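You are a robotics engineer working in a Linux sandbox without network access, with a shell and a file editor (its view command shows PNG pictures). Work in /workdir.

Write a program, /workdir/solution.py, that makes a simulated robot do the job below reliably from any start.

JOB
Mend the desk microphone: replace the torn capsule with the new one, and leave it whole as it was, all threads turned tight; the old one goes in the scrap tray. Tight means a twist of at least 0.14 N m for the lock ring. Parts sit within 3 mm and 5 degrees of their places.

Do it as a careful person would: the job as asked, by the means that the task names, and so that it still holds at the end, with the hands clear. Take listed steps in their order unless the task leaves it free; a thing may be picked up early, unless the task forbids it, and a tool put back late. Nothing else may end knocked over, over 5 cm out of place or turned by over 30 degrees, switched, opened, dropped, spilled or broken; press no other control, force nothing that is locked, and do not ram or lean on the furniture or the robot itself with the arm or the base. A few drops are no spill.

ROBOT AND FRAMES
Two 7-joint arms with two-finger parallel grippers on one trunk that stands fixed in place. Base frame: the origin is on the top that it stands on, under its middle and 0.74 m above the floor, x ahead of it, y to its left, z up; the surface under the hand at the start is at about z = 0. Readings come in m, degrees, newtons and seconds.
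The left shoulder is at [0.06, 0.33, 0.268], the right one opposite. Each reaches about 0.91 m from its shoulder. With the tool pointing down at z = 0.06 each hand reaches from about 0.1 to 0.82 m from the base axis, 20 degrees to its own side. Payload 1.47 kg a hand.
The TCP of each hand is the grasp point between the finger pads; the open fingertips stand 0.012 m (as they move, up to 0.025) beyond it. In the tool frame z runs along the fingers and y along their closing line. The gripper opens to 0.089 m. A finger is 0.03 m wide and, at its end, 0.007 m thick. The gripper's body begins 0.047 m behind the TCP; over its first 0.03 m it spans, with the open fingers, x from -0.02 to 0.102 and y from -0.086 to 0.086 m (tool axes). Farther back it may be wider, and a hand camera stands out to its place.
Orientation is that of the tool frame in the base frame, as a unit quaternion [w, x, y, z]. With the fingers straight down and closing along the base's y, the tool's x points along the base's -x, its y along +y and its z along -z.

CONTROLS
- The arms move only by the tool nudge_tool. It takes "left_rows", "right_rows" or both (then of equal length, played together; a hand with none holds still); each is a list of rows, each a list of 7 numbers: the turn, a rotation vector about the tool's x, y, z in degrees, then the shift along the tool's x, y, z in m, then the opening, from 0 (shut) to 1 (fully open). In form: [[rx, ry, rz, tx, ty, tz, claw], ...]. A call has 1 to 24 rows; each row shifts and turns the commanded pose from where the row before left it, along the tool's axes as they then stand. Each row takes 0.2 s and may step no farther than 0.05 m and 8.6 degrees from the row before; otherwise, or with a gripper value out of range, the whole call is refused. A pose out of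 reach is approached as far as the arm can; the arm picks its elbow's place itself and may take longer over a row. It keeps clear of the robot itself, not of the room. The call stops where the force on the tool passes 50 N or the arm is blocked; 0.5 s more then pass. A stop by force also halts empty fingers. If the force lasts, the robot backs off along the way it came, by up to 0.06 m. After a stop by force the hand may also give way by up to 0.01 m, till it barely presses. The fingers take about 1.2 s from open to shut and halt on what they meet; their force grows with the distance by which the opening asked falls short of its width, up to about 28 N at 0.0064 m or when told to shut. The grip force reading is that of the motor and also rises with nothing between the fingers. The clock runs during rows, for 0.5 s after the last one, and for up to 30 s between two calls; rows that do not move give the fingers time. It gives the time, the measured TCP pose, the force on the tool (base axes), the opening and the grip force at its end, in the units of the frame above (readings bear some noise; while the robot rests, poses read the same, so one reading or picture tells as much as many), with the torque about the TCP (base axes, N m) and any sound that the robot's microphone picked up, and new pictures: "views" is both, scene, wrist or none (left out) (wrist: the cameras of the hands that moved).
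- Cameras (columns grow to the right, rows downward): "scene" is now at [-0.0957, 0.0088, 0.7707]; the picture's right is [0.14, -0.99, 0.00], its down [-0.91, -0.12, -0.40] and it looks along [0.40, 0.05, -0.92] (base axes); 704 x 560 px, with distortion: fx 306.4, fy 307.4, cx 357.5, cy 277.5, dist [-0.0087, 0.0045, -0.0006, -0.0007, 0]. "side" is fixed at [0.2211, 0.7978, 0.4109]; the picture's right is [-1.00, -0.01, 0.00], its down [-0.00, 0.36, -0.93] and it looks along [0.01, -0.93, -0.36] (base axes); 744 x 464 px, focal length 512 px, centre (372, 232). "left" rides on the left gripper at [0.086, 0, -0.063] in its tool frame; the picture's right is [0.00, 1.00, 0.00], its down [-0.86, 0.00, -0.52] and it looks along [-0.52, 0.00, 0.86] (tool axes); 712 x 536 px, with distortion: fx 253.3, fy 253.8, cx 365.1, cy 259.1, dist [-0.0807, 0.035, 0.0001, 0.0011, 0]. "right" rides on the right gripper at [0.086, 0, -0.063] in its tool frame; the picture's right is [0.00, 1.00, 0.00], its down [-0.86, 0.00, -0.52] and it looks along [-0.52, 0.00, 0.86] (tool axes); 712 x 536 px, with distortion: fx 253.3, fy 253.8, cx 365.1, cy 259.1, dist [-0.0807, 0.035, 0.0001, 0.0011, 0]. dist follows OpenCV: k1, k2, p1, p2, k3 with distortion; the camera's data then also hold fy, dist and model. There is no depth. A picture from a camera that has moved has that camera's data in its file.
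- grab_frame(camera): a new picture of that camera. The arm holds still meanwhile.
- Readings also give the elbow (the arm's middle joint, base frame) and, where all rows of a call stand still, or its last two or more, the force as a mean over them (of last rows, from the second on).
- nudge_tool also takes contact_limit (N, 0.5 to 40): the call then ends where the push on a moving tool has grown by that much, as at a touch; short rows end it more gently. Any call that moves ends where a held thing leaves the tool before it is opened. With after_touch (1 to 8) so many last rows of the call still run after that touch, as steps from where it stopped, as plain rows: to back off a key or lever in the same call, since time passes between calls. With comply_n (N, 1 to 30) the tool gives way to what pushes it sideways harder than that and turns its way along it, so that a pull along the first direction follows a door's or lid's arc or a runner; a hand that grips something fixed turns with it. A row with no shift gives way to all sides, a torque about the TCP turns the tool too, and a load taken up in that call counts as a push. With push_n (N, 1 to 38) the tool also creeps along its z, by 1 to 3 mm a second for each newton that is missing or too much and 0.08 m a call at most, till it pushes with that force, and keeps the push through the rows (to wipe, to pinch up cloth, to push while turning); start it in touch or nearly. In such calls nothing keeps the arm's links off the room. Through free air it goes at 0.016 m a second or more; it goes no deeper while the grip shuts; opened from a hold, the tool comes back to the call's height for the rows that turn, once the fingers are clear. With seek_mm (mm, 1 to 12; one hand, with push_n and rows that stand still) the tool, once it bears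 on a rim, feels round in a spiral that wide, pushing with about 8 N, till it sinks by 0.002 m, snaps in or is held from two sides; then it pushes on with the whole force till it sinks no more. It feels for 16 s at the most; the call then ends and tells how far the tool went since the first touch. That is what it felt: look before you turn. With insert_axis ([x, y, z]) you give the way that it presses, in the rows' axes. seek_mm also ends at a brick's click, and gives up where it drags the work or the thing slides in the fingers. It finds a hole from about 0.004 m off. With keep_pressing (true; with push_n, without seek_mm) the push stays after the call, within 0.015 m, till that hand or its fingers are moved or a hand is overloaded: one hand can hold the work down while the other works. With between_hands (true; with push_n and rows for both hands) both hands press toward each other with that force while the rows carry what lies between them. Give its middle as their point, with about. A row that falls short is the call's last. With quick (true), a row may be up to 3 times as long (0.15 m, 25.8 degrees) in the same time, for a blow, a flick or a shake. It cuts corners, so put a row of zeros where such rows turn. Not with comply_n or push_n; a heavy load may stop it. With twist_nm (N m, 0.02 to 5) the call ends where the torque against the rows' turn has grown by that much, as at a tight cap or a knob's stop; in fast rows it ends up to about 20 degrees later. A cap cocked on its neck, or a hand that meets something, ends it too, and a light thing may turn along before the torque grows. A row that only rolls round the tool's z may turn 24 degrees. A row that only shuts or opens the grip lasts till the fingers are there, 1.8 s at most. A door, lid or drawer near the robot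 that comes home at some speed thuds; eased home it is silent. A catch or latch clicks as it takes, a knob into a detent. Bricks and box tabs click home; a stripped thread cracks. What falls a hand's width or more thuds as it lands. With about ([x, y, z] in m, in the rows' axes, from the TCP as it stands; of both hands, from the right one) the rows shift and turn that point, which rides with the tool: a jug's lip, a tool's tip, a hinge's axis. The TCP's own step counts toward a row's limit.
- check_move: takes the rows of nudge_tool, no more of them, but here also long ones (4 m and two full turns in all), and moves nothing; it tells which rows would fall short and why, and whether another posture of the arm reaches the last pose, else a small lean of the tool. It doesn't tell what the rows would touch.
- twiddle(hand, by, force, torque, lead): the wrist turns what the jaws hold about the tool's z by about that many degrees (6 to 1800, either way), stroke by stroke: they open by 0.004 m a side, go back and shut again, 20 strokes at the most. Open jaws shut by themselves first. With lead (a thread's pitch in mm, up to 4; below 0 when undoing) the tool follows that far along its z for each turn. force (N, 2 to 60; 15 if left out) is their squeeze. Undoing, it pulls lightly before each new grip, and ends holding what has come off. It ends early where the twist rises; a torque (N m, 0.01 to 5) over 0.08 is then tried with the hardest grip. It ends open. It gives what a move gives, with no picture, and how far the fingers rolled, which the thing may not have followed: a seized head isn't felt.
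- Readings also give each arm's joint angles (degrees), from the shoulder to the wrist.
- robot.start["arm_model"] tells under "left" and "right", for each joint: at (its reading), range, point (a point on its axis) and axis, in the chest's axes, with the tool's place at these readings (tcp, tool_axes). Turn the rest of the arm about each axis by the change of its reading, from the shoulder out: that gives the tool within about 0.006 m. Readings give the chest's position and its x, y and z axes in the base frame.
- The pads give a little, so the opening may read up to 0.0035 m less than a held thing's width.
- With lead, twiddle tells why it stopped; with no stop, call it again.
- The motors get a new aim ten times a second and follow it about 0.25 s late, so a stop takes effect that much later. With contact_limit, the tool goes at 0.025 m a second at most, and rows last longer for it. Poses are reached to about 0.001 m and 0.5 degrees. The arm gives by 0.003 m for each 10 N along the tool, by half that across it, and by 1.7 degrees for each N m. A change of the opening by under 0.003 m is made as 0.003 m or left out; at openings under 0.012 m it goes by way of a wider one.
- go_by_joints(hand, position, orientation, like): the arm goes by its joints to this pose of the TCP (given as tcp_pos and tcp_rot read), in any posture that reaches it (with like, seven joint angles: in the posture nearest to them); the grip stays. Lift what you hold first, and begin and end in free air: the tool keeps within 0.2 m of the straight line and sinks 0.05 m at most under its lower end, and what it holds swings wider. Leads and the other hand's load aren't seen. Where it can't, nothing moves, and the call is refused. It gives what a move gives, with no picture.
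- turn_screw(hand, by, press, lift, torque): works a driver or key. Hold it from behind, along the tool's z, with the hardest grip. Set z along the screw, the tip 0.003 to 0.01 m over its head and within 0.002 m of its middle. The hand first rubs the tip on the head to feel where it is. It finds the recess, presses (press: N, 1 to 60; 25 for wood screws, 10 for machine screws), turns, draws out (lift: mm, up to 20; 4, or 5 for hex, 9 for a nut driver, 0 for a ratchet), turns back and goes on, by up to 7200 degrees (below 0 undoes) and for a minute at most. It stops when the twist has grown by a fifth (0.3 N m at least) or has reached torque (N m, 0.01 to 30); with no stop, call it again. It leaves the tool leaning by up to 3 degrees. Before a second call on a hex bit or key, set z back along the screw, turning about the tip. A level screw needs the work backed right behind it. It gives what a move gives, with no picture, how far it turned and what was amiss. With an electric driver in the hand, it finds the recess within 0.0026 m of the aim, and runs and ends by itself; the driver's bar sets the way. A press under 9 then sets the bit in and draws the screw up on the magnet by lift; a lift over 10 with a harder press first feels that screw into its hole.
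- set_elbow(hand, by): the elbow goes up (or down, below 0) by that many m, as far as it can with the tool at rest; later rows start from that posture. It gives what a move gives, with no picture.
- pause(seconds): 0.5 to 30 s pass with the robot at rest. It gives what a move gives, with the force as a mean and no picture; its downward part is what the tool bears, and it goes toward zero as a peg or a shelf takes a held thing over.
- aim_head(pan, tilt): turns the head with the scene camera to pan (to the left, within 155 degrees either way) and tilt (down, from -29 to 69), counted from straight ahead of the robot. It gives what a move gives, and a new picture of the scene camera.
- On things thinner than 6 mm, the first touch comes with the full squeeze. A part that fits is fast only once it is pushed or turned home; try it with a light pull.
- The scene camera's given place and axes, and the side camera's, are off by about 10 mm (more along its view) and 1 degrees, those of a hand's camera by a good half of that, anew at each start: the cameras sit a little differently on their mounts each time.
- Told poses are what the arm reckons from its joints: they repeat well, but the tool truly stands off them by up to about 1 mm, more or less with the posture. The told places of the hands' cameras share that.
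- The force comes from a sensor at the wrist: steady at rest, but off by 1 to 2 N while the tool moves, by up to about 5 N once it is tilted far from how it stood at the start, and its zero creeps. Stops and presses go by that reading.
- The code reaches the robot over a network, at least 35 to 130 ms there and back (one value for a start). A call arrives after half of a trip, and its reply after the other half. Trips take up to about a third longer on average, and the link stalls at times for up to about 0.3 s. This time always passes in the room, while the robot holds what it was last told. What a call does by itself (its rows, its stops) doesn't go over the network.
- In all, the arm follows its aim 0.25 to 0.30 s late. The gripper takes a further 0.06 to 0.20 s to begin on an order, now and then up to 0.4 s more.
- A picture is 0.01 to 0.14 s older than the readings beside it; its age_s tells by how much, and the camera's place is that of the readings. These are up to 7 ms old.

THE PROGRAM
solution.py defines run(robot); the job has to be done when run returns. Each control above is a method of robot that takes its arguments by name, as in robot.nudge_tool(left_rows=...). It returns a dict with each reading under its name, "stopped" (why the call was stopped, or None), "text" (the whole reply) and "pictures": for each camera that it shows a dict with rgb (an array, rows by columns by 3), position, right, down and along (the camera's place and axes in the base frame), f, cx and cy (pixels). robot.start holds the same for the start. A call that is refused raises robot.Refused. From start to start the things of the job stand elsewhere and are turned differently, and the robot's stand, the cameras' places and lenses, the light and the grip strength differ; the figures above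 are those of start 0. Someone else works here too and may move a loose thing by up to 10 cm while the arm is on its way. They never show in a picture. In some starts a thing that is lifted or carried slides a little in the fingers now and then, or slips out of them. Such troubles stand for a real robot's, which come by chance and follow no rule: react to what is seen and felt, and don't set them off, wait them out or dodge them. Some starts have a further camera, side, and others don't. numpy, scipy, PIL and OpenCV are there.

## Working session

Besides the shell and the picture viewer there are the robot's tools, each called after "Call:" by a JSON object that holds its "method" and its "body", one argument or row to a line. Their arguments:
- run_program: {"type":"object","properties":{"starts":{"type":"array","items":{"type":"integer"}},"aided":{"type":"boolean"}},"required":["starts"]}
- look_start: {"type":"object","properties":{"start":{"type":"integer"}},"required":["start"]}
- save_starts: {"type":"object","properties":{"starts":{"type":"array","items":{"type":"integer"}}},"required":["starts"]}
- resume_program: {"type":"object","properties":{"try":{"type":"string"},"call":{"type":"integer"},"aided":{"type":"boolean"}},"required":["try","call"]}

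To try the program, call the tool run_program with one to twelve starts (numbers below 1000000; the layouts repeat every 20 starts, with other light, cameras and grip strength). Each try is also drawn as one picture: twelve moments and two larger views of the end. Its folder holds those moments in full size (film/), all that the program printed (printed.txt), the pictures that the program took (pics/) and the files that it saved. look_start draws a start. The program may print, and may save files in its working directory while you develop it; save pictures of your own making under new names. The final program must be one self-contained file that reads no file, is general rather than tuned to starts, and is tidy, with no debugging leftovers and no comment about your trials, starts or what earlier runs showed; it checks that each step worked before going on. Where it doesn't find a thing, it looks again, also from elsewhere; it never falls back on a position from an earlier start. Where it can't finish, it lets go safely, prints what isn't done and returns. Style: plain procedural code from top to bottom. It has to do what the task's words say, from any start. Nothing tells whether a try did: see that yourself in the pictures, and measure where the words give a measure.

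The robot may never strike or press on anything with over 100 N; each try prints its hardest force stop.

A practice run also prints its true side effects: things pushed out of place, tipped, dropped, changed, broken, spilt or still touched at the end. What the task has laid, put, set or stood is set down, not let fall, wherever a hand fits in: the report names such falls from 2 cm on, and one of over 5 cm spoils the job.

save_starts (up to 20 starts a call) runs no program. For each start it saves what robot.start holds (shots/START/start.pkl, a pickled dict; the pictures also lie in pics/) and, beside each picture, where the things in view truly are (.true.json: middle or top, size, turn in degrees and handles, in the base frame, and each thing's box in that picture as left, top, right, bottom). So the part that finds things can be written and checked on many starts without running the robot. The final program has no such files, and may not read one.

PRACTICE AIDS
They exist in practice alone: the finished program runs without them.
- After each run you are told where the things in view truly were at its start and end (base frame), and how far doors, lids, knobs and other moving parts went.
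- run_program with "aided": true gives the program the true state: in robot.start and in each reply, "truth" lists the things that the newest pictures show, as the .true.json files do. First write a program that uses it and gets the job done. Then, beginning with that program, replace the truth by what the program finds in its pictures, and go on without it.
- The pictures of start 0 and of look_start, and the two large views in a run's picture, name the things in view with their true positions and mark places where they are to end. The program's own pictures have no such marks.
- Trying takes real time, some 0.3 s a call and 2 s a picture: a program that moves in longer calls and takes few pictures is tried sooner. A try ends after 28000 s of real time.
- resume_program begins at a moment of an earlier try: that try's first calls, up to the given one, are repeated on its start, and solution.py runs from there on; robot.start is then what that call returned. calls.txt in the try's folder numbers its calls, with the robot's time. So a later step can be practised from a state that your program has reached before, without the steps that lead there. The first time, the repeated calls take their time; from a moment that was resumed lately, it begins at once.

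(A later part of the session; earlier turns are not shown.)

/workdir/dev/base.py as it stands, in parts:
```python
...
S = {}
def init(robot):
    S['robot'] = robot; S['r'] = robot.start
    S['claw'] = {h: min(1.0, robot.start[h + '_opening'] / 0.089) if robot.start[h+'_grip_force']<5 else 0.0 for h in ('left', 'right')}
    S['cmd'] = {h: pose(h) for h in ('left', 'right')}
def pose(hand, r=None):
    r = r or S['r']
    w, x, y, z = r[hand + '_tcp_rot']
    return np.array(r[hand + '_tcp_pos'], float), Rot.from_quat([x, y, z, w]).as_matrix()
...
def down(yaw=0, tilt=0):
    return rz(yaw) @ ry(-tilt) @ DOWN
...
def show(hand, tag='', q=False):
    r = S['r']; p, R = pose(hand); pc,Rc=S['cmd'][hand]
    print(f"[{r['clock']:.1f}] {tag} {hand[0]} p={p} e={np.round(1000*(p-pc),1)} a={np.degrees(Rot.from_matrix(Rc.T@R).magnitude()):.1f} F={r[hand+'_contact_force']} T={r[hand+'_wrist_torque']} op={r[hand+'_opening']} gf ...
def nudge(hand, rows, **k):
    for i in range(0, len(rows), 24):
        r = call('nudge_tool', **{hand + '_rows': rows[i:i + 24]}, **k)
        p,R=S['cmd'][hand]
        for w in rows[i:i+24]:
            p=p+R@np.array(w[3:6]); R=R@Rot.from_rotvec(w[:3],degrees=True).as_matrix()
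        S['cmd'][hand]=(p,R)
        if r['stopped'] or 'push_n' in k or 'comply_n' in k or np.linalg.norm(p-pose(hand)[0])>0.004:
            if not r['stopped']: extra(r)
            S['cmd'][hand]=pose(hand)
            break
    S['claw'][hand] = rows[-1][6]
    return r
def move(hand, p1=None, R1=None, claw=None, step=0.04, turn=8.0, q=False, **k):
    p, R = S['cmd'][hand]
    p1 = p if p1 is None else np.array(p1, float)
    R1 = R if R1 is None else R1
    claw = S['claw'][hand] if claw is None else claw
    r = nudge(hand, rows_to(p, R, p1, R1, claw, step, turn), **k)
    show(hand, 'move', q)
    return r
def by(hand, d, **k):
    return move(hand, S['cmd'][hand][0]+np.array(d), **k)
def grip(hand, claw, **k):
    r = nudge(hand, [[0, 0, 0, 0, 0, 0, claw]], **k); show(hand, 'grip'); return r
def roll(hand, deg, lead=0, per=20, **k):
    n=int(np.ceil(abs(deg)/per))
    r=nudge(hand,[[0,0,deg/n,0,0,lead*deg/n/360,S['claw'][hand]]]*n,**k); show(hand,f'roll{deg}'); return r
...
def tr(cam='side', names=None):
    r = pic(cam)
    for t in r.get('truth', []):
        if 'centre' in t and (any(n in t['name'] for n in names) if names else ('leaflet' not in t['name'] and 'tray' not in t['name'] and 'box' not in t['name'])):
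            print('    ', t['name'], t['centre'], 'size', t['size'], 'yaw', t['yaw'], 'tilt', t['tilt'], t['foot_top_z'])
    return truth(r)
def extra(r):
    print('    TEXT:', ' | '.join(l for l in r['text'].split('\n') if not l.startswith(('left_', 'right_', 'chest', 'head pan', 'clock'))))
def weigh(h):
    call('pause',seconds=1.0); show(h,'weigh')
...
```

```bash
cd /workdir; tail -22 runs/016_start0/calls.txt | head -12
cat > solution.py <<'E'
import sys; sys.path.insert(0,'/workdir/dev')
from base import *
def run(robot):
    init(robot)
    h='right'
    r=nudge(h,[[0,0,0,0,0,0,0]]*8,push_n=1,comply_n=1); show(h,'unload'); extra(r)
    r=nudge(h,[[0,0,0,0,0,-0.0003,0]]*10,comply_n=1); show(h,'pull'); extra(r)
    r=nudge(h,[[0,0,0,0,0,0.0003,0]]*10,comply_n=1); show(h,'back'); extra(r)
    grip(h,0.6); T=tr(h,['new','body'])
    by(h,[0,0,0.08]); S['cmd'][h]=pose(h); show(h,'',True)
    c=np.array([0.2054,0.0636,0])
    p,R=pose(h); yaw=np.degrees(np.arctan2(-R[1,0],-R[0,0])); print('yaw',yaw)
    R=down(yaw)
    t=np.array([0.295,-0.01,0])
    move(h,t+[0,0,0.2],R,claw=0.8,q=True); tr(h,['pop'])
    move(h,t+[0,0,0.036]); grip(h,0); grip(h,0.7); roll(h,-90); grip(h,0); tr(h,['pop']); grip(h,0.7); roll(h,90); grip(h,0); tr(h,['pop'])
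    by(h,[0,0,0.15]); move(h,c+[0,0,0.186]); tr(h,['pop','body'])
    r=by(h,[0,0,-0.06],contact_limit=2); tr(h,['pop','body'])
E
```

```text
323 369.3 s nudge_tool
324 369.4 s grab_frame
325 372.0 s nudge_tool
326 372.1 s grab_frame
327 374.7 s nudge_tool
328 374.8 s grab_frame
329 377.4 s nudge_tool
330 377.5 s grab_frame
331 379.1 s pause
332 379.9 s nudge_tool
333 380.8 s nudge_tool
334 381.6 s nudge_tool
```

Call:
{"method": "resume_program", "body": {
  "try": "016_start0",
  "call": 330,
  "aided": true
}}

```text
start 0: the program ran to its end; ended at 409 s after 23 calls; force stops 0; side effects: cm screen is still touched; picture: runs/017_start0/film.png
truly, at the start (base frame, m): microphone body middle [0.206, 0.066, 0.053], turned -37.0 degrees; mesh grille middle [0.206, 0.066, 0.119], turned -37.0 degrees; new capsule middle [0.264, -0.273, 0.007], turned -11.0 degrees; lock ring middle [0.206, 0.066, 0.085], turned -37.0 degrees; scrap tray top [0.225, 0.28, 0.003], turned -90.0 degrees; microphone leaflet middle [0.447, 0.067, 0.133], turned -82.0 degrees; scrap tray middle [0.225, 0.28, 0.013], turned -90.0 degrees
truly, at the end (base frame, m): microphone body middle [0.205, 0.064, 0.053], turned -37.0 degrees; pop screen middle [0.205, 0.063, 0.122], turned -36.0 degrees; mesh grille middle [0.19, -0.11, 0.033], turned -36.0 degrees; new capsule middle [0.205, 0.064, 0.117], turned 143.0 degrees; lock ring middle [0.28, -0.101, 0.008], turned 172.0 degrees; torn capsule middle [0.224, 0.28, 0.023], turned -37.0 degrees; scrap tray top [0.225, 0.28, 0.003], turned -90.0 degrees; microphone leaflet middle [0.447, 0.067, 0.133], turned -82.0 degrees; scrap tray middle [0.225, 0.28, 0.013], turned -90.0 degrees; silica gel box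 middle [0.295, 0.62, 0.03], turned -99.0 degrees
=[0. 0. 0.] a=0.0 F=[-0.2, 0.2, 0.0] T=[-0.03, -0.02, 0.01] op=0.0532 gf=0.2 [63.5, -10.3, 5.8, 130.0, 1.9, 58.7, 105.2]  
yaw 143.0326856095092
[389.7] move r p=[ 0.2941 -0.0091  0.2002] e=[-0.9  0.9  0.2] a=0.2 F=[-0.1, 0.1, 0.0] T=[-0.03, -0.01, -0.02] op=0.0713 gf=0.1 [56.0, -12.1, -2.0, 134.6, -0.6, 57.3, 91.3]  
     pop screen [0.295, -0.01, 0.025] size [0.037, 0.037, 0.05] yaw -36.0 tilt 0 [0.0, 0.05]
[391.6] move r p=[ 0.2948 -0.0098  0.0362] e=[-0.2  0.2  0.2] a=0.2 F=[0.0, -0.1, 0.1] T=[0.03, -0.01, -0.01] op=0.0713 gf=0.0   
[393.2] grip r p=[ 0.2948 -0.0099  0.0362] e=[-0.2  0.1  0.2] a=0.2 F=[-0.2, -0.1, 0.3] T=[0.01, -0.02, 0.0] op=0.0372 gf=27.3   
[394.4] grip r p=[ 0.2947 -0.0099  0.0361] e=[-0.3  0.1  0.1] a=0.2 F=[-0.1, -0.2, 0.2] T=[0.04, -0.02, 0.0] op=0.0625 gf=0.0   
[396.0] roll-90 r p=[ 0.295  -0.0101  0.036 ] e=[ 0.  -0.1  0. ] a=0.4 F=[-0.2, -0.1, -0.1] T=[0.01, -0.03, 0.0] op=0.0625 gf=0.0   
[397.4] grip r p=[ 0.2947 -0.0096  0.0363] e=[-0.3  0.4  0.3] a=0.3 F=[-0.3, 0.1, 0.4] T=[-0.02, -0.01, 0.01] op=0.0372 gf=28.1   
     pop screen [0.294, -0.01, 0.025] size [0.037, 0.037, 0.05] yaw -36.0 tilt 0 [0.0, 0.05]
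[398.7] grip r p=[ 0.2947 -0.0096  0.0362] e=[-0.3  0.4  0.2] a=0.3 F=[-0.1, 0.0, 0.1] T=[0.0, -0.01, -0.01] op=0.0625 gf=0.1   
[400.4] roll90 r p=[ 0.295  -0.0098  0.036 ] e=[0.  0.2 0. ] a=0.3 F=[-0.1, -0.2, 0.1] T=[0.02, -0.02, -0.02] op=0.0625 gf=0.0   
[402.0] grip r p=[ 0.2948 -0.0095  0.036 ] e=[-0.2  0.5  0. ] a=0.3 F=[-0.1, 0.1, 0.5] T=[0.0, -0.01, -0.01] op=0.0372 gf=28.2   
     pop screen [0.294, -0.01, 0.025] size [0.037, 0.037, 0.05] yaw -36.0 tilt 0 [0.0, 0.05]
[403.5] move r p=[ 0.2941 -0.0099  0.1865] e=[-0.9  0.1  0.5] a=0.2 F=[0.0, 0.1, -0.2] T=[-0.02, -0.01, -0.02] op=0.0372 gf=27.7   
[405.5] move r p=[0.2056 0.0631 0.1865] e=[ 0.2 -0.5  0.5] a=0.3 F=[-0.3, -0.1, 0.0] T=[0.01, -0.04, -0.01] op=0.0372 gf=28.3   
     microphone body [0.205, 0.064, 0.053] size [0.132, 0.132, 0.106] yaw -37.0 tilt 0 [0.0, 0.106]
     pop screen [0.205, 0.063, 0.175] size [0.037, 0.037, 0.05] yaw -36.0 tilt 0 [0.15, 0.2]
[408.7] move r p=[0.2053 0.0633 0.1336] e=[0. 0. 0.] a=0.0 F=[-0.1, 0.2, 0.1] T=[0.0, 0.0, -0.01] op=0.0372 gf=28.1  stopped in row 2 (right hand): the force on the tool changed by as much as was asked; the  
     microphone body [0.205, 0.064, 0.053] size [0.132, 0.132, 0.106] yaw -37.0 tilt 0 [0.0, 0.106]
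     pop screen [0.205, 0.063, 0.122] size [0.037, 0.037, 0.05] yaw -36.0 tilt 0 [0.097, 0.147]
```

```bash
cd /workdir; cut -c1-260 runs/017_start0/printed.txt
```

```text
    TEXT: right joints allow a turn about the tool's z of: [70.0, -280.0]
[379.8] unload r p=[0.2055 0.0636 0.1381] e=[0. 0. 0.] a=0.0 F=[0.7, 1.2, 0.6] T=[-0.17, 0.14, 0.01] op=0.0121 gf=27.9   
    TEXT: right joints allow a turn about the tool's z of: [70.0, -280.0]
    TEXT: right joints allow a turn about the tool's z of: [70.0, -280.0]
[382.4] pull r p=[0.2056 0.0634 0.1381] e=[0. 0. 0.] a=0.0 F=[0.7, 1.2, -2.6] T=[-0.18, 0.0, 0.03] op=0.0121 gf=27.6   
    TEXT: right joints allow a turn about the tool's z of: [70.0, -280.0]
    TEXT: right joints allow a turn about the tool's z of: [70.0, -280.0]
[385.0] back r p=[0.2056 0.0634 0.1381] e=[0. 0. 0.] a=0.0 F=[0.2, 0.8, 0.2] T=[-0.25, -0.03, 0.06] op=0.0121 gf=28.3   
    TEXT: right joints allow a turn about the tool's z of: [70.0, -280.0]
[386.4] grip r p=[0.2053 0.0626 0.139 ] e=[-0.3 -0.8  0.9] a=0.3 F=[-0.2, 0.0, 0.1] T=[0.01, -0.01, 0.0] op=0.0532 gf=0.0   
     microphone body [0.205, 0.064, 0.053] size [0.132, 0.132, 0.106] yaw -37.0 tilt 0 [0.0, 0.106]
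     new capsule [0.205, 0.064, 0.117] size [0.028, 0.014, 0.038] yaw 143.0 tilt 0 [0.098, 0.136]
[387.7] move r p=[0.2047 0.0627 0.2185] e=[-0.9 -0.7  0.4] a=0.3 F=[-0.2, 0.2, 0.0] T=[-0.03, -0.02, 0.01] op=0.0532 gf=0.2   
[387.7]  r p=[0.2047 0.0627 0.2185] e=[0. 0. 0.] a=0.0 F=[-0.2, 0.2, 0.0] T=[-0.03, -0.02, 0.01] op=0.0532 gf=0.2 [63.5, -10.3, 5.8, 130.0, 1.9, 58.7, 105.2]  
yaw 143.0326856095092
[389.7] move r p=[ 0.2941 -0.0091  0.2002] e=[-0.9  0.9  0.2] a=0.2 F=[-0.1, 0.1, 0.0] T=[-0.03, -0.01, -0.02] op=0.0713 gf=0.1 [56.0, -12.1, -2.0, 134.6, -0.6, 57.3, 91.3]  
     pop screen [0.295, -0.01, 0.025] size [0.037, 0.037, 0.05] yaw -36.0 tilt 0 [0.0, 0.05]
[391.6] move r p=[ 0.2948 -0.0098  0.0362] e=[-0.2  0.2  0.2] a=0.2 F=[0.0, -0.1, 0.1] T=[0.03, -0.01, -0.01] op=0.0713 gf=0.0   
[393.2] grip r p=[ 0.2948 -0.0099  0.0362] e=[-0.2  0.1  0.2] a=0.2 F=[-0.2, -0.1, 0.3] T=[0.01, -0.02, 0.0] op=0.0372 gf=27.3   
[394.4] grip r p=[ 0.2947 -0.0099  0.0361] e=[-0.3  0.1  0.1] a=0.2 F=[-0.1, -0.2, 0.2] T=[0.04, -0.02, 0.0] op=0.0625 gf=0.0   
[396.0] roll-90 r p=[ 0.295  -0.0101  0.036 ] e=[ 0.  -0.1  0. ] a=0.4 F=[-0.2, -0.1, -0.1] T=[0.01, -0.03, 0.0] op=0.0625 gf=0.0   
[397.4] grip r p=[ 0.2947 -0.0096  0.0363] e=[-0.3  0.4  0.3] a=0.3 F=[-0.3, 0.1, 0.4] T=[-0.02, -0.01, 0.01] op=0.0372 gf=28.1   
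     pop screen [0.294, -0.01, 0.025] size [0.037, 0.037, 0.05] yaw -36.0 tilt 0 [0.0, 0.05]
[398.7] grip r p=[ 0.2947 -0.0096  0.0362] e=[-0.3  0.4  0.2] a=0.3 F=[-0.1, 0.0, 0.1] T=[0.0, -0.01, -0.01] op=0.0625 gf=0.1   
[400.4] roll90 r p=[ 0.295  -0.0098  0.036 ] e=[0.  0.2 0. ] a=0.3 F=[-0.1, -0.2, 0.1] T=[0.02, -0.02, -0.02] op=0.0625 gf=0.0   
[402.0] grip r p=[ 0.2948 -0.0095  0.036 ] e=[-0.2  0.5  0. ] a=0.3 F=[-0.1, 0.1, 0.5] T=[0.0, -0.01, -0.01] op=0.0372 gf=28.2   
     pop screen [0.294, -0.01, 0.025] size [0.037, 0.037, 0.05] yaw -36.0 tilt 0 [0.0, 0.05]
[403.5] move r p=[ 0.2941 -0.0099  0.1865] e=[-0.9  0.1  0.5] a=0.2 F=[0.0, 0.1, -0.2] T=[-0.02, -0.01, -0.02] op=0.0372 gf=27.7   
[405.5] move r p=[0.2056 0.0631 0.1865] e=[ 0.2 -0.5  0.5] a=0.3 F=[-0.3, -0.1, 0.0] T=[0.01, -0.04, -0.01] op=0.0372 gf=28.3   
     microphone body [0.205, 0.064, 0.053] size [0.132, 0.132, 0.106] yaw -37.0 tilt 0 [0.0, 0.106]
     pop screen [0.205, 0.063, 0.175] size [0.037, 0.037, 0.05] yaw -36.0 tilt 0 [0.15, 0.2]
[408.7] move r p=[0.2053 0.0633 0.1336] e=[0. 0. 0.] a=0.0 F=[-0.1, 0.2, 0.1] T=[0.0, 0.0, -0.01] op=0.0372 gf=28.1  stopped in row 2 (right hand): the force on the tool changed by as much as was asked; the  
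     microphone body [0.205, 0.064, 0.053] size [0.132, 0.132, 0.106] yaw -37.0 tilt 0 [0.0, 0.106]
     pop screen [0.205, 0.063, 0.122] size [0.037, 0.037, 0.05] yaw -36.0 tilt 0 [0.097, 0.147]
```

```bash
cd /workdir; tail -3 runs/017_start0/calls.txt; cat >> dev/base.py <<'E'
def sync(h): S['cmd'][h]=pose(h)
def still(h,n,**k):
    r=nudge(h,[[0,0,0,0,0,0,S['claw'][h]]]*n,**k); return r
E
sed -i "s/if not r\['stopped'\]: extra(r)/if not r['stopped'] and 'reach' in r['text']: extra(r)/" dev/base.py
cat > solution.py <<'E'
import sys; sys.path.insert(0,'/workdir/dev')
from base import *
def run(robot):
    init(robot)
    h='right'
    c=np.array([0.2055,0.0636,0])
    R=down(143)
    for off in ([0,0],[0.0015,0],[-0.001,0.002],[0,-0.003]):
        print('OFFSET',off)
        by(h,[0,0,0.006]); move(h,[*pose(h)[0][:2],0.18],R); move(h,c+[*off,0.18],R)
        r=by(h,[0,0,-0.056],contact_limit=2); 
        if pose(h)[0][2]>0.137:
            print('upper'); 
        r=still(h,3,push_n=8,seek_mm=4); show(h,'seek'); extra(r); tr(h,['pop','body'])
        r=still(h,6,push_n=8,comply_n=1); show(h,'push'); tr(h,['pop','body'])
        r=still(h,6,push_n=1,comply_n=1); show(h,'unload')
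    grip(h,0.7); tr(h,['pop','body'])
E
```

```text
351 405.6 s grab_frame
352 408.7 s nudge_tool
353 408.8 s grab_frame
```

Call:
{"method": "resume_program", "body": {
  "try": "017_start0",
  "call": 353,
  "aided": true
}}

```text
start 0: the program ran to its end; ended at 484 s after 38 calls; force stops 0; side effects: none; picture: runs/018_start0/film.png
truly, at the start (base frame, m): microphone body middle [0.206, 0.066, 0.053], turned -37.0 degrees; mesh grille middle [0.206, 0.066, 0.119], turned -37.0 degrees; new capsule middle [0.264, -0.273, 0.007], turned -11.0 degrees; lock ring middle [0.206, 0.066, 0.085], turned -37.0 degrees; scrap tray top [0.225, 0.28, 0.003], turned -90.0 degrees; microphone leaflet middle [0.447, 0.067, 0.133], turned -82.0 degrees; scrap tray middle [0.225, 0.28, 0.013], turned -90.0 degrees
truly, at the end (base frame, m): microphone body middle [0.205, 0.064, 0.053], turned -37.0 degrees; pop screen middle [0.205, 0.063, 0.117], turned -27.0 degrees; mesh grille middle [0.19, -0.11, 0.033], turned -36.0 degrees; new capsule middle [0.205, 0.064, 0.117], turned 143.0 degrees; lock ring middle [0.28, -0.101, 0.008], turned 172.0 degrees; torn capsule middle [0.224, 0.28, 0.023], turned -37.0 degrees; scrap tray top [0.225, 0.28, 0.003], turned -90.0 degrees; microphone leaflet middle [0.447, 0.067, 0.133], turned -82.0 degrees; scrap tray middle [0.225, 0.28, 0.013], turned -90.0 degrees; silica gel box middle [0.295, 0.62, 0.03], turned -99.0 degrees

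[465.7] push r p=[0.2059 0.064  0.128 ] e=[0. 0. 0.] a=0.0 F=[-0.1, 1.3, 6.1] T=[-0.06, -0.02, -0.01] op=0.0372 gf=28.0   
     microphone body [0.205, 0.064, 0.053] size [0.132, 0.132, 0.106] yaw -37.0 tilt 0 [0.0, 0.106]
     pop screen [0.206, 0.064, 0.117] size [0.037, 0.037, 0.05] yaw -36.0 tilt 0 [0.092, 0.142]
[467.6] unload r p=[0.2056 0.0637 0.1281] e=[0. 0. 0.] a=0.0 F=[0.2, 1.2, 0.6] T=[0.04, -0.04, -0.01] op=0.0372 gf=27.5   
OFFSET [0, -0.003]
[468.4] move r p=[0.2055 0.0635 0.1329] e=[-0.1 -0.2 -1.2] a=0.1 F=[-0.3, 0.2, 0.0] T=[0.02, -0.01, -0.02] op=0.0372 gf=28.0   
[469.5] move r p=[0.2052 0.0625 0.179 ] e=[-0.3 -1.  -1. ] a=0.3 F=[-0.2, 0.2, -0.2] T=[-0.02, -0.01, 0.0] op=0.0367 gf=27.9   
[470.3] move r p=[0.2053 0.0601 0.1791] e=[-0.2 -0.5 -0.9] a=0.3 F=[-0.2, 0.0, 0.0] T=[0.01, -0.02, -0.02] op=0.0367 gf=28.1   
[471.9] move r p=[0.2051 0.0612 0.1633] e=[0. 0. 0.] a=0.0 F=[-1.3, 1.2, 1.0] T=[0.08, 0.02, 0.0] op=0.0367 gf=28.3  stopped in row 1 (right hand): the force on the tool changed by as much as was asked; the  
upper
[478.8] seek r p=[0.2056 0.0635 0.1276] e=[0. 0. 0.] a=0.0 F=[-0.4, 0.0, 0.5] T=[0.02, 0.01, 0.0] op=0.0367 gf=28.0  stopped in row 3 (right hand): it sank and bears again, or is held from two sides; the com 
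    TEXT: right joints allow a turn about the tool's z of: [70.0, -280.0] | the right tool went since the first touch: [0.001, 0.0013, -0.0059] | stopped in row 3 (right hand): it sank and bears again, or is held from two sides; the commanded pose is now the measured one
     microphone body [0.205, 0.064, 0.053] size [0.132, 0.132, 0.106] yaw -37.0 tilt 0 [0.0, 0.106]
     pop screen [0.205, 0.063, 0.117] size [0.037, 0.037, 0.05] yaw -27.0 tilt 0 [0.092, 0.142]
[480.7] push r p=[0.2059 0.0642 0.1276] e=[0. 0. 0.] a=0.0 F=[-0.6, 0.3, 6.2] T=[0.09, -0.12, -0.01] op=0.0367 gf=28.1   
     microphone body [0.205, 0.064, 0.053] size [0.132, 0.132, 0.106] yaw -37.0 tilt 0 [0.0, 0.106]
     pop screen [0.206, 0.064, 0.117] size [0.037, 0.037, 0.05] yaw -27.0 tilt 0 [0.092, 0.142]
[482.6] unload r p=[0.2056 0.0636 0.1277] e=[0. 0. 0.] a=0.0 F=[0.7, 1.0, 0.7] T=[0.06, 0.0, -0.03] op=0.0367 gf=28.1   
[484.0] grip r p=[0.2054 0.0631 0.1274] e=[-0.2 -0.5 -0.3] a=0.0 F=[-0.1, -0.3, 0.2] T=[0.04, -0.01, -0.02] op=0.062 gf=0.0   
     microphone body [0.205, 0.064, 0.053] size [0.132, 0.132, 0.106] yaw -37.0 tilt 0 [0.0, 0.106]
     pop screen [0.205, 0.063, 0.117] size [0.037, 0.037, 0.05] yaw -27.0 tilt 0 [0.092, 0.142]
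```

```bash
cd /workdir; cut -c1-260 runs/018_start0/printed.txt | grep -v body
```

```text
OFFSET [0, 0]
[409.7] move r p=[0.2063 0.063  0.1392] e=[ 0.9 -0.2 -0.3] a=0.1 F=[-0.1, -0.1, -0.1] T=[0.01, -0.02, -0.02] op=0.0372 gf=27.9   
[410.7] move r p=[0.2061 0.0623 0.1796] e=[-0.2 -0.7 -0.4] a=0.4 F=[0.1, 0.1, -0.3] T=[0.0, 0.0, 0.0] op=0.0372 gf=27.6   
[411.5] move r p=[0.2062 0.064  0.1796] e=[ 0.7  0.4 -0.4] a=0.4 F=[-0.1, 0.0, -0.1] T=[0.01, 0.0, 0.0] op=0.0372 gf=28.1   
[414.4] move r p=[0.206  0.0643 0.1331] e=[0. 0. 0.] a=0.0 F=[0.1, 0.0, 0.0] T=[0.0, 0.02, -0.01] op=0.0372 gf=27.8  stopped in row 2 (right hand): the force on the tool changed by as much as was asked; the  
[431.8] seek r p=[0.2045 0.064  0.1282] e=[0. 0. 0.] a=0.0 F=[0.5, 2.9, 6.4] T=[0.0, -0.03, 0.01] op=0.0372 gf=28.5   
    TEXT: right joints allow a turn about the tool's z of: [60.0, -280.0] | the right tool went since the first touch: [-0.0012, 0.0, -0.0002]
     pop screen [0.204, 0.064, 0.117] size [0.037, 0.037, 0.05] yaw -37.0 tilt 0 [0.092, 0.142]
[433.7] push r p=[0.2046 0.0641 0.1281] e=[0. 0. 0.] a=0.0 F=[-1.5, 0.8, 7.7] T=[-0.02, -0.04, 0.0] op=0.0372 gf=28.0   
     pop screen [0.204, 0.064, 0.117] size [0.037, 0.037, 0.05] yaw -37.0 tilt 0 [0.092, 0.142]
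[435.6] unload r p=[0.2048 0.0638 0.1282] e=[0. 0. 0.] a=0.0 F=[0.0, -0.3, 3.1] T=[0.08, -0.04, -0.01] op=0.0372 gf=28.1   
OFFSET [0.0015, 0]
[436.4] move r p=[0.2047 0.0637 0.133 ] e=[-0.1 -0.1 -1.2] a=0.2 F=[-0.1, 0.2, 0.0] T=[0.01, -0.05, -0.01] op=0.0372 gf=27.8   
[437.6] move r p=[0.2049 0.0637 0.1794] e=[ 0.2  0.  -0.6] a=0.2 F=[-0.2, 0.0, 0.0] T=[0.01, -0.02, 0.0] op=0.0372 gf=27.4   
[438.4] move r p=[0.2074 0.0638 0.1793] e=[ 0.4  0.2 -0.7] a=0.2 F=[-0.1, 0.2, -0.2] T=[-0.02, 0.0, -0.02] op=0.0372 gf=28.0   
[440.3] move r p=[0.2067 0.0635 0.1551] e=[0. 0. 0.] a=0.0 F=[-0.5, 0.2, 0.0] T=[0.03, 0.03, -0.01] op=0.0372 gf=28.0  stopped in row 2 (right hand): the force on the tool changed by as much as was asked; the  
upper
[445.8] seek r p=[0.2058 0.064  0.1283] e=[0. 0. 0.] a=0.0 F=[-0.6, -0.4, 0.8] T=[0.0, 0.03, -0.01] op=0.0372 gf=27.5  stopped in row 3 (right hand): it sank and bears again, or is held from two sides; the com 
    TEXT: right joints allow a turn about the tool's z of: [60.0, -280.0] | the right tool went since the first touch: [-0.0007, -0.0002, -0.005] | stopped in row 3 (right hand): it sank and bears again, or is held from two sides; the commanded pose is now the
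     pop screen [0.206, 0.064, 0.117] size [0.037, 0.037, 0.05] yaw -36.0 tilt 0 [0.092, 0.142]
[447.7] push r p=[0.2058 0.0645 0.1283] e=[0. 0. 0.] a=0.0 F=[-0.7, -0.3, 8.5] T=[-0.01, 0.08, 0.03] op=0.0372 gf=28.1   
     pop screen [0.206, 0.064, 0.117] size [0.037, 0.037, 0.05] yaw -36.0 tilt 0 [0.092, 0.142]
[449.6] unload r p=[0.205  0.0638 0.1282] e=[0. 0. 0.] a=0.0 F=[-0.3, 0.6, 1.1] T=[0.04, 0.03, -0.01] op=0.0372 gf=28.1   
OFFSET [-0.001, 0.002]
[450.4] move r p=[0.2051 0.0636 0.1333] e=[ 0.1 -0.2 -0.9] a=0.1 F=[-0.1, -0.2, -0.2] T=[0.05, 0.0, -0.03] op=0.0372 gf=27.7   
[452.2] move r p=[0.2053 0.0637 0.1785] e=[ 0.2  0.1 -1.5] a=0.2 F=[0.0, -0.2, 0.1] T=[0.03, 0.01, -0.02] op=0.0372 gf=27.6   
[453.0] move r p=[0.2038 0.0655 0.1784] e=[-0.7 -0.1 -1.6] a=0.2 F=[0.2, -0.1, -0.1] T=[0.02, 0.02, -0.02] op=0.0372 gf=27.6   
[455.8] move r p=[0.2046 0.0651 0.1331] e=[0. 0. 0.] a=0.0 F=[-0.2, -0.3, 0.4] T=[0.01, -0.02, -0.02] op=0.0372 gf=28.0  stopped in row 2 (right hand): the force on the tool changed by as much as was asked; the  
[463.8] seek r p=[0.2061 0.0635 0.1282] e=[0. 0. 0.] a=0.0 F=[-0.5, 0.1, 1.0] T=[0.02, -0.06, -0.02] op=0.0372 gf=28.0  stopped in row 3 (right hand): it sank and bears again, or is held from two sides; the com 
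    TEXT: right joints allow a turn about the tool's z of: [70.0, -280.0] | the right tool went since the first touch: [0.0013, -0.0018, -0.0045] | stopped in row 3 (right hand): it sank and bears again, or is held from two sides; the commanded pose is now the
     pop screen [0.206, 0.063, 0.117] size [0.037, 0.037, 0.05] yaw -36.0 tilt 1 [0.092, 0.142]
[465.7] push r p=[0.2059 0.064  0.128 ] e=[0. 0. 0.] a=0.0 F=[-0.1, 1.3, 6.1] T=[-0.06, -0.02, -0.01] op=0.0372 gf=28.0   
     pop screen [0.206, 0.064, 0.117] size [0.037, 0.037, 0.05] yaw -36.0 tilt 0 [0.092, 0.142]
[467.6] unload r p=[0.2056 0.0637 0.1281] e=[0. 0. 0.] a=0.0 F=[0.2, 1.2, 0.6] T=[0.04, -0.04, -0.01] op=0.0372 gf=27.5   
OFFSET [0, -0.003]
[468.4] move r p=[0.2055 0.0635 0.1329] e=[-0.1 -0.2 -1.2] a=0.1 F=[-0.3, 0.2, 0.0] T=[0.02, -0.01, -0.02] op=0.0372 gf=28.0   
[469.5] move r p=[0.2052 0.0625 0.179 ] e=[-0.3 -1.  -1. ] a=0.3 F=[-0.2, 0.2, -0.2] T=[-0.02, -0.01, 0.0] op=0.0367 gf=27.9   
[470.3] move r p=[0.2053 0.0601 0.1791] e=[-0.2 -0.5 -0.9] a=0.3 F=[-0.2, 0.0, 0.0] T=[0.01, -0.02, -0.02] op=0.0367 gf=28.1   
[471.9] move r p=[0.2051 0.0612 0.1633] e=[0. 0. 0.] a=0.0 F=[-1.3, 1.2, 1.0] T=[0.08, 0.02, 0.0] op=0.0367 gf=28.3  stopped in row 1 (right hand): the force on the tool changed by as much as was asked; the  
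upper
[478.8] seek r p=[0.2056 0.0635 0.1276] e=[0. 0. 0.] a=0.0 F=[-0.4, 0.0, 0.5] T=[0.02, 0.01, 0.0] op=0.0367 gf=28.0  stopped in row 3 (right hand): it sank and bears again, or is held from two sides; the com 
    TEXT: right joints allow a turn about the tool's z of: [70.0, -280.0] | the right tool went since the first touch: [0.001, 0.0013, -0.0059] | stopped in row 3 (right hand): it sank and bears again, or is held from two sides; the commanded pose is now the m
     pop screen [0.205, 0.063, 0.117] size [0.037, 0.037, 0.05] yaw -27.0 tilt 0 [0.092, 0.142]
[480.7] push r p=[0.2059 0.0642 0.1276] e=[0. 0. 0.] a=0.0 F=[-0.6, 0.3, 6.2] T=[0.09, -0.12, -0.01] op=0.0367 gf=28.1   
     pop screen [0.206, 0.064, 0.117] size [0.037, 0.037, 0.05] yaw -27.0 tilt 0 [0.092, 0.142]
[482.6] unload r p=[0.2056 0.0636 0.1277] e=[0. 0. 0.] a=0.0 F=[0.7, 1.0, 0.7] T=[0.06, 0.0, -0.03] op=0.0367 gf=28.1   
[484.0] grip r p=[0.2054 0.0631 0.1274] e=[-0.2 -0.5 -0.3] a=0.0 F=[-0.1, -0.3, 0.2] T=[0.04, -0.01, -0.02] op=0.062 gf=0.0   
     pop screen [0.205, 0.063, 0.117] size [0.037, 0.037, 0.05] yaw -27.0 tilt 0 [0.092, 0.142]
```

```bash
cd /workdir; tail -1 runs/018_start0/calls.txt; cat > solution.py <<'E'
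import sys; sys.path.insert(0,'/workdir/dev')
from base import *
def run(robot):
    init(robot)
    h='right'
    c=np.array([0.2055,0.0636,0])
    R=down(143)
    move(h,c+[0,0,0.2],R,claw=0.8)
    t=np.array([0.19,-0.11,0])
    move(h,t+[0,0,0.2],R,q=True); tr(h,['grille'])
    move(h,t+[0,0,0.044]); grip(h,0); grip(h,0.8); roll(h,-90); grip(h,0); grip(h,0.8); roll(h,90); grip(h,0); tr(h,['grille'])
    by(h,[0,0,0.16]); 
    for off in ([0,0],[-0.001,0.002],[0,-0.003]):
        print('OFFSET',off)
        by(h,[0,0,0.006]); move(h,[*pose(h)[0][:2],0.195],R); move(h,c+[*off,0.195],R)
        r=by(h,[0,0,-0.07],contact_limit=2); tr(h,['grille'])
        for i in range(3):
            if pose(h)[0][2]>0.132:
                r=still(h,3,push_n=6,seek_mm=4); show(h,'seek'); extra(r); tr(h,['grille','body'])
    grip(h,0.8); tr(h,['grille','body'])
    move(h,c+[0,0,0.2],R)
    t=np.array([0.28,-0.101,0])
    move(h,t+[0,0,0.2],R,claw=0.9,q=True); tr(h,['ring'])
    move(h,t+[0,0,0.029]); grip(h,0); grip(h,0.85); roll(h,-90); grip(h,0); grip(h,0.85); roll(h,90); grip(h,0); tr(h,['ring'])
    by(h,[0,0,0.16]); 
    for off in ([-0.001,0.002],[0,-0.003],[0,0]):
        print('OFFSET',off)
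        by(h,[0,0,0.006]); move(h,[*pose(h)[0][:2],0.185],R); move(h,c+[*off,0.185],R)
        r=by(h,[0,0,-0.08],contact_limit=2); tr(h,['ring'])
        for i in range(3):
            if pose(h)[0][2]>0.112:
                r=still(h,3,push_n=6,seek_mm=4); show(h,'seek'); extra(r); tr(h,['ring','body'])
E
```

```text
391 484.1 s grab_frame
```

Call:
{"method": "resume_program", "body": {
  "try": "018_start0",
  "call": 391,
  "aided": true
}}

```text
start 0: the program ran to its end; ended at 606 s after 68 calls; force stops 0; side effects: cm ring is still touched; picture: runs/019_start0/film.png
truly, at the start (base frame, m): microphone body middle [0.206, 0.066, 0.053], turned -37.0 degrees; mesh grille middle [0.206, 0.066, 0.119], turned -37.0 degrees; new capsule middle [0.264, -0.273, 0.007], turned -11.0 degrees; lock ring middle [0.206, 0.066, 0.085], turned -37.0 degrees; scrap tray top [0.225, 0.28, 0.003], turned -90.0 degrees; microphone leaflet middle [0.447, 0.067, 0.133], turned -82.0 degrees; scrap tray middle [0.225, 0.28, 0.013], turned -90.0 degrees
truly, at the end (base frame, m): microphone body middle [0.205, 0.064, 0.053], turned -37.0 degrees; pop screen middle [0.205, 0.063, 0.117], turned -35.0 degrees; mesh grille middle [0.205, 0.063, 0.119], turned -35.0 degrees; lock ring middle [0.205, 0.064, 0.088], turned 177.0 degrees; torn capsule middle [0.224, 0.28, 0.023], turned -37.0 degrees; scrap tray top [0.225, 0.28, 0.003], turned -90.0 degrees; microphone leaflet middle [0.447, 0.067, 0.133], turned -82.0 degrees; scrap tray middle [0.225, 0.28, 0.013], turned -90.0 degrees; silica gel box middle [0.295, 0.62, 0.03], turned -99.0 degrees
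9 0.185 ] e=[-0.2 -0.7  0. ] a=0.2 F=[-0.2, -0.5, -0.4] T=[0.08, -0.02, -0.02] op=0.0563 gf=27.0   
[582.2] move r p=[0.2052 0.0644 0.1095] e=[0. 0. 0.] a=0.0 F=[0.5, 0.6, -1.8] T=[0.06, 0.0, -0.02] op=0.0561 gf=26.2  stopped in row 2 (right hand): the force on the tool changed by as much as was asked; the  
     lock ring [0.205, 0.064, 0.088] size [0.057, 0.057, 0.016] yaw 176.0 tilt 0 [0.08, 0.096]
OFFSET [0, -0.003]
[583.9] move r p=[0.2044 0.0653 0.1155] e=[-0.8  0.9  0. ] a=0.0 F=[-0.2, 0.0, -0.3] T=[0.02, -0.01, -0.02] op=0.0561 gf=25.9   
[584.9] move r p=[0.2025 0.0658 0.1853] e=[-1.9  0.5  0.3] a=0.3 F=[-0.1, -0.4, -0.5] T=[0.07, 0.0, -0.02] op=0.0561 gf=27.1   
[585.7] move r p=[0.2044 0.0617 0.1851] e=[-1.1  1.1  0.1] a=0.3 F=[-0.2, 0.0, -0.3] T=[0.02, -0.01, -0.01] op=0.0561 gf=26.2   
[587.5] move r p=[0.2044 0.0619 0.1653] e=[0. 0. 0.] a=0.0 F=[-0.2, 0.3, -0.2] T=[0.05, 0.03, -0.02] op=0.0561 gf=26.0  stopped in row 1 (right hand): the force on the tool changed by as much as was asked; the  
     lock ring [0.205, 0.061, 0.144] size [0.057, 0.057, 0.016] yaw 176.0 tilt 0 [0.136, 0.152]
[599.1] seek r p=[0.2051 0.0642 0.1091] e=[0. 0. 0.] a=0.0 F=[-0.1, 0.1, 0.7] T=[0.1, -0.02, -0.01] op=0.0561 gf=26.1  stopped in row 3 (right hand): it sank and bears again, or is held from two sides; the com 
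    TEXT: right joints allow a turn about the tool's z of: [60.0, -280.0] | the right tool went since the first touch: [0.0004, 0.0016, -0.0081] | stopped in row 3 (right hand): it sank and bears again, or is held from two sides; the commanded pose is now the measured one
     microphone body [0.205, 0.064, 0.053] size [0.132, 0.132, 0.106] yaw -37.0 tilt 0 [0.0, 0.106]
     lock ring [0.205, 0.064, 0.088] size [0.057, 0.057, 0.016] yaw 177.0 tilt 0 [0.08, 0.096]
OFFSET [0, 0]
[600.0] move r p=[0.2051 0.0642 0.1153] e=[0.  0.  0.2] a=0.1 F=[0.1, -0.5, -0.6] T=[0.06, 0.03, -0.02] op=0.0561 gf=26.5   
[601.0] move r p=[0.205  0.0642 0.1853] e=[-0.1  0.   0.3] a=0.3 F=[-0.1, -0.3, -0.6] T=[0.03, 0.01, -0.01] op=0.0561 gf=26.2   
[601.9] move r p=[0.2051 0.0635 0.185 ] e=[-0.4 -0.1  0. ] a=0.3 F=[-0.1, -0.1, -0.4] T=[0.02, 0.01, -0.01] op=0.0561 gf=26.5   
[605.9] move r p=[0.2053 0.0643 0.1092] e=[0. 0. 0.] a=0.0 F=[-0.2, -0.2, 0.8] T=[0.06, -0.02, 0.0] op=0.0561 gf=26.1  stopped in row 2 (right hand): the force on the tool changed by as much as was asked; the  
     lock ring [0.205, 0.064, 0.088] size [0.057, 0.057, 0.016] yaw 177.0 tilt 0 [0.08, 0.096]
```

```bash
cd /workdir; cut -c1-220 runs/019_start0/printed.txt | grep -v "body\|grip r\|roll"
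```

```text
[484.7] move r p=[0.2057 0.0631 0.1998] e=[ 0.2 -0.5 -0.2] a=0.2 F=[0.2, -0.3, -0.2] T=[0.03, 0.0, -0.02] op=0.0713 gf=0.0   
[487.1] move r p=[ 0.19   -0.11    0.2007] e=[-0.  -0.   0.7] a=0.2 F=[-0.2, 0.1, -0.1] T=[-0.01, -0.02, -0.03] op=0.0713 gf=0.1 [53.5, -43.9, 5.4, 157.7, 4.0, 66.2, 92.9]  
     mesh grille [0.19, -0.11, 0.033] size [0.049, 0.049, 0.066] yaw -36.0 tilt 0 [0.0, 0.066]
[488.6] move r p=[ 0.1903 -0.1099  0.0447] e=[0.3 0.1 0.7] a=0.4 F=[0.1, -0.3, 0.2] T=[0.04, 0.01, -0.01] op=0.0713 gf=0.1   
     mesh grille [0.19, -0.11, 0.033] size [0.049, 0.049, 0.066] yaw -36.0 tilt 0 [0.0, 0.066]
[503.3] move r p=[ 0.1904 -0.1098  0.2035] e=[ 0.4  0.2 -0.5] a=0.3 F=[0.0, -0.1, -0.5] T=[0.01, 0.0, -0.01] op=0.044 gf=27.2   
OFFSET [0, 0]
[504.1] move r p=[ 0.1903 -0.11    0.2098] e=[ 0.3 -0.  -0.2] a=0.3 F=[0.0, 0.0, -0.7] T=[0.0, 0.0, -0.03] op=0.044 gf=27.3   
[504.9] move r p=[ 0.1907 -0.1094  0.1947] e=[ 0.4  0.6 -0.3] a=0.4 F=[-0.1, -0.2, -0.2] T=[0.03, 0.0, -0.02] op=0.044 gf=27.4   
[507.3] move r p=[0.2053 0.0632 0.1957] e=[-0.2 -0.4  0.7] a=0.3 F=[-0.1, -0.2, -0.5] T=[0.02, 0.01, -0.02] op=0.044 gf=27.0   
[510.9] move r p=[0.2059 0.0637 0.1304] e=[0. 0. 0.] a=0.0 F=[-0.2, 0.0, 0.9] T=[0.02, 0.01, -0.02] op=0.044 gf=27.0  stopped in row 2 (right hand): the force on the tool changed by as much as was asked; the  
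     mesh grille [0.205, 0.063, 0.119] size [0.049, 0.049, 0.066] yaw -36.0 tilt 0 [0.086, 0.152]
OFFSET [-0.001, 0.002]
[511.8] move r p=[0.2057 0.0634 0.1367] e=[-0.2 -0.3  0.3] a=0.0 F=[-0.2, -0.1, -0.5] T=[0.03, -0.01, -0.02] op=0.044 gf=27.5   
[512.9] move r p=[0.2051 0.0632 0.1946] e=[-0.6 -0.2 -0.4] a=0.3 F=[-0.2, 0.0, -0.5] T=[0.0, 0.0, -0.01] op=0.044 gf=26.9   
[513.9] move r p=[0.2039 0.0656 0.1955] e=[-0.6  0.   0.5] a=0.3 F=[0.0, -0.1, -0.5] T=[0.01, 0.0, -0.01] op=0.044 gf=27.0   
[516.3] move r p=[0.2039 0.0656 0.16  ] e=[0. 0. 0.] a=0.0 F=[-0.1, -0.1, -0.5] T=[0.01, 0.0, -0.01] op=0.044 gf=27.3  stopped in row 2 (right hand): the force on the tool changed by as much as was asked; the  
     mesh grille [0.204, 0.065, 0.148] size [0.049, 0.049, 0.066] yaw -36.0 tilt 1 [0.115, 0.182]
[526.0] seek r p=[0.2043 0.0632 0.1566] e=[0. 0. 0.] a=0.0 F=[0.0, 0.3, 0.8] T=[0.05, 0.03, -0.02] op=0.044 gf=26.8  stopped in row 3 (right hand): it sank and bears again, or is held from two sides; the com 
    TEXT: right joints allow a turn about the tool's z of: [70.0, -280.0] | the right tool went since the first touch: [-0.0003, -0.0029, -0.0021] | stopped in row 3 (right hand): it sank and bears again, or is held from
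     mesh grille [0.203, 0.064, 0.145] size [0.049, 0.049, 0.066] yaw -36.0 tilt 6 [0.109, 0.181]
[534.1] seek r p=[0.2039 0.0634 0.1352] e=[0. 0. 0.] a=0.0 F=[0.1, 0.1, 0.7] T=[0.01, 0.01, -0.02] op=0.044 gf=27.8  stopped in row 3 (right hand): it sank and bears again, or is held from two sides; the com 
    TEXT: right joints allow a turn about the tool's z of: [70.0, -280.0] | the right tool went since the first touch: [-0.0004, 0.0, -0.0212] | stopped in row 3 (right hand): it sank and bears again, or is held from two
     mesh grille [0.204, 0.063, 0.124] size [0.049, 0.049, 0.066] yaw -36.0 tilt 3 [0.089, 0.159]
[542.8] seek r p=[0.2059 0.0639 0.1299] e=[0. 0. 0.] a=0.0 F=[-0.5, -0.5, 0.3] T=[0.02, -0.03, -0.01] op=0.044 gf=27.0  stopped in row 3 (right hand): it sank and bears again, or is held from two sides; the com 
    TEXT: right joints allow a turn about the tool's z of: [70.0, -280.0] | the right tool went since the first touch: [0.002, 0.0002, -0.0052] | stopped in row 3 (right hand): it sank and bears again, or is held from tw
     mesh grille [0.206, 0.064, 0.119] size [0.049, 0.049, 0.066] yaw -34.0 tilt 0 [0.086, 0.152]
OFFSET [0, -0.003]
[543.7] move r p=[0.206  0.0637 0.1358] e=[ 0.1 -0.2 -0.1] a=0.2 F=[-0.1, -0.2, -0.5] T=[0.04, -0.01, -0.01] op=0.044 gf=27.4   
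[545.5] move r p=[0.2061 0.0645 0.1947] e=[ 0.1  0.8 -0.3] a=0.1 F=[-0.2, 0.4, -0.6] T=[-0.04, -0.02, -0.01] op=0.044 gf=27.5   
[546.3] move r p=[0.2051 0.0611 0.1945] e=[-0.4  0.5 -0.5] a=0.1 F=[-0.5, 0.0, -0.5] T=[0.0, -0.05, -0.02] op=0.044 gf=27.0   
[547.7] move r p=[0.2052 0.0612 0.183 ] e=[0. 0. 0.] a=0.0 F=[-0.2, -0.1, -0.6] T=[0.03, -0.01, 0.0] op=0.044 gf=26.9  stopped in row 1 (right hand): the force on the tool changed by as much as was asked; the  
     mesh grille [0.205, 0.061, 0.172] size [0.049, 0.049, 0.066] yaw -36.0 tilt 0 [0.139, 0.205]
[555.0] seek r p=[0.2057 0.0637 0.1298] e=[0. 0. 0.] a=0.0 F=[-0.3, 0.8, 0.8] T=[0.08, -0.06, -0.02] op=0.044 gf=26.8  stopped in row 3 (right hand): it sank and bears again, or is held from two sides; the com 
    TEXT: right joints allow a turn about the tool's z of: [70.0, -280.0] | the right tool went since the first touch: [-0.0002, 0.0017, -0.0374] | stopped in row 3 (right hand): it sank and bears again, or is held from 
     mesh grille [0.205, 0.063, 0.119] size [0.049, 0.049, 0.066] yaw -36.0 tilt 0 [0.086, 0.152]
     mesh grille [0.205, 0.063, 0.119] size [0.049, 0.049, 0.066] yaw -36.0 tilt 0 [0.086, 0.152]
[557.6] move r p=[0.2056 0.0628 0.2001] e=[ 0.1 -0.8  0.1] a=0.3 F=[-0.5, 0.0, 0.0] T=[0.01, -0.05, -0.02] op=0.0708 gf=0.0   
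[559.3] move r p=[ 0.2794 -0.1019  0.2002] e=[-0.6 -0.9  0.2] a=0.4 F=[-0.2, -0.1, -0.1] T=[0.0, -0.01, 0.0] op=0.0801 gf=0.0 [39.9, -29.2, 5.6, 148.9, 3.4, 60.0, 80.3]  
     lock ring [0.28, -0.101, 0.008] size [0.057, 0.057, 0.016] yaw 172.0 tilt 0 [0.0, 0.016]
[561.0] move r p=[ 0.2795 -0.101   0.0293] e=[-0.5  0.   0.3] a=0.4 F=[-0.3, -0.1, 0.0] T=[0.0, -0.01, -0.01] op=0.0801 gf=0.1   
     lock ring [0.279, -0.101, 0.008] size [0.057, 0.057, 0.016] yaw 173.0 tilt 0 [0.0, 0.016]
[574.2] move r p=[ 0.279  -0.1017  0.189 ] e=[-1.  -0.7 -0. ] a=0.2 F=[-0.3, -0.2, -0.6] T=[0.03, -0.04, 0.0] op=0.0563 gf=28.0   
OFFSET [-0.001, 0.002]
[575.0] move r p=[ 0.28   -0.1015  0.1955] e=[-0.  -0.5  0.5] a=0.2 F=[-0.3, -0.1, -0.3] T=[0.02, -0.04, -0.02] op=0.0563 gf=28.2   
[575.9] move r p=[ 0.2797 -0.1015  0.1854] e=[-0.3  0.   0.4] a=0.2 F=[0.1, 0.0, -0.2] T=[0.01, 0.02, -0.01] op=0.0563 gf=27.4   
[578.2] move r p=[0.2043 0.0649 0.185 ] e=[-0.2 -0.7  0. ] a=0.2 F=[-0.2, -0.5, -0.4] T=[0.08, -0.02, -0.02] op=0.0563 gf=27.0   
[582.2] move r p=[0.2052 0.0644 0.1095] e=[0. 0. 0.] a=0.0 F=[0.5, 0.6, -1.8] T=[0.06, 0.0, -0.02] op=0.0561 gf=26.2  stopped in row 2 (right hand): the force on the tool changed by as much as was asked; the  
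     lock ring [0.205, 0.064, 0.088] size [0.057, 0.057, 0.016] yaw 176.0 tilt 0 [0.08, 0.096]
OFFSET [0, -0.003]
[583.9] move r p=[0.2044 0.0653 0.1155] e=[-0.8  0.9  0. ] a=0.0 F=[-0.2, 0.0, -0.3] T=[0.02, -0.01, -0.02] op=0.0561 gf=25.9   
[584.9] move r p=[0.2025 0.0658 0.1853] e=[-1.9  0.5  0.3] a=0.3 F=[-0.1, -0.4, -0.5] T=[0.07, 0.0, -0.02] op=0.0561 gf=27.1   
[585.7] move r p=[0.2044 0.0617 0.1851] e=[-1.1  1.1  0.1] a=0.3 F=[-0.2, 0.0, -0.3] T=[0.02, -0.01, -0.01] op=0.0561 gf=26.2   
[587.5] move r p=[0.2044 0.0619 0.1653] e=[0. 0. 0.] a=0.0 F=[-0.2, 0.3, -0.2] T=[0.05, 0.03, -0.02] op=0.0561 gf=26.0  stopped in row 1 (right hand): the force on the tool changed by as much as was asked; the  
     lock ring [0.205, 0.061, 0.144] size [0.057, 0.057, 0.016] yaw 176.0 tilt 0 [0.136, 0.152]
[599.1] seek r p=[0.2051 0.0642 0.1091] e=[0. 0. 0.] a=0.0 F=[-0.1, 0.1, 0.7] T=[0.1, -0.02, -0.01] op=0.0561 gf=26.1  stopped in row 3 (right hand): it sank and bears again, or is held from two sides; the com 
    TEXT: right joints allow a turn about the tool's z of: [60.0, -280.0] | the right tool went since the first touch: [0.0004, 0.0016, -0.0081] | stopped in row 3 (right hand): it sank and bears again, or is held from t
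     lock ring [0.205, 0.064, 0.088] size [0.057, 0.057, 0.016] yaw 177.0 tilt 0 [0.08, 0.096]
OFFSET [0, 0]
[600.0] move r p=[0.2051 0.0642 0.1153] e=[0.  0.  0.2] a=0.1 F=[0.1, -0.5, -0.6] T=[0.06, 0.03, -0.02] op=0.0561 gf=26.5   
[601.0] move r p=[0.205  0.0642 0.1853] e=[-0.1  0.   0.3] a=0.3 F=[-0.1, -0.3, -0.6] T=[0.03, 0.01, -0.01] op=0.0561 gf=26.2   
[601.9] move r p=[0.2051 0.0635 0.185 ] e=[-0.4 -0.1  0. ] a=0.3 F=[-0.1, -0.1, -0.4] T=[0.02, 0.01, -0.01] op=0.0561 gf=26.5   
[605.9] move r p=[0.2053 0.0643 0.1092] e=[0. 0. 0.] a=0.0 F=[-0.2, -0.2, 0.8] T=[0.06, -0.02, 0.0] op=0.0561 gf=26.1  stopped in row 2 (right hand): the force on the tool changed by as much as was asked; the  
     lock ring [0.205, 0.064, 0.088] size [0.057, 0.057, 0.016] yaw 177.0 tilt 0 [0.08, 0.096]
```

```bash
cd /workdir; tail -1 runs/019_start0/calls.txt; cat > solution.py <<'E'
import sys; sys.path.insert(0,'/workdir/dev')
from base import *
def run(robot):
    init(robot)
    h='right'
    roll(h,-180); tr(h,['ring'])
    by(h,[0,0,-0.0005])
    for k in range(9):
        r=roll(h,180,lead=0.001,per=12,twist_nm=0.12); extra(r); tr(h,['ring'])
        if r['stopped']: break
        grip(h,0.8); roll(h,-180); grip(h,0)
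    weigh(h)
    for k in range(12):
        r=roll(h,2,per=2); 
        if abs(r['right_wrist_torque'][2])>0.3: break
    tr(h,['ring'])
E
```

```text
459 606.0 s grab_frame
```

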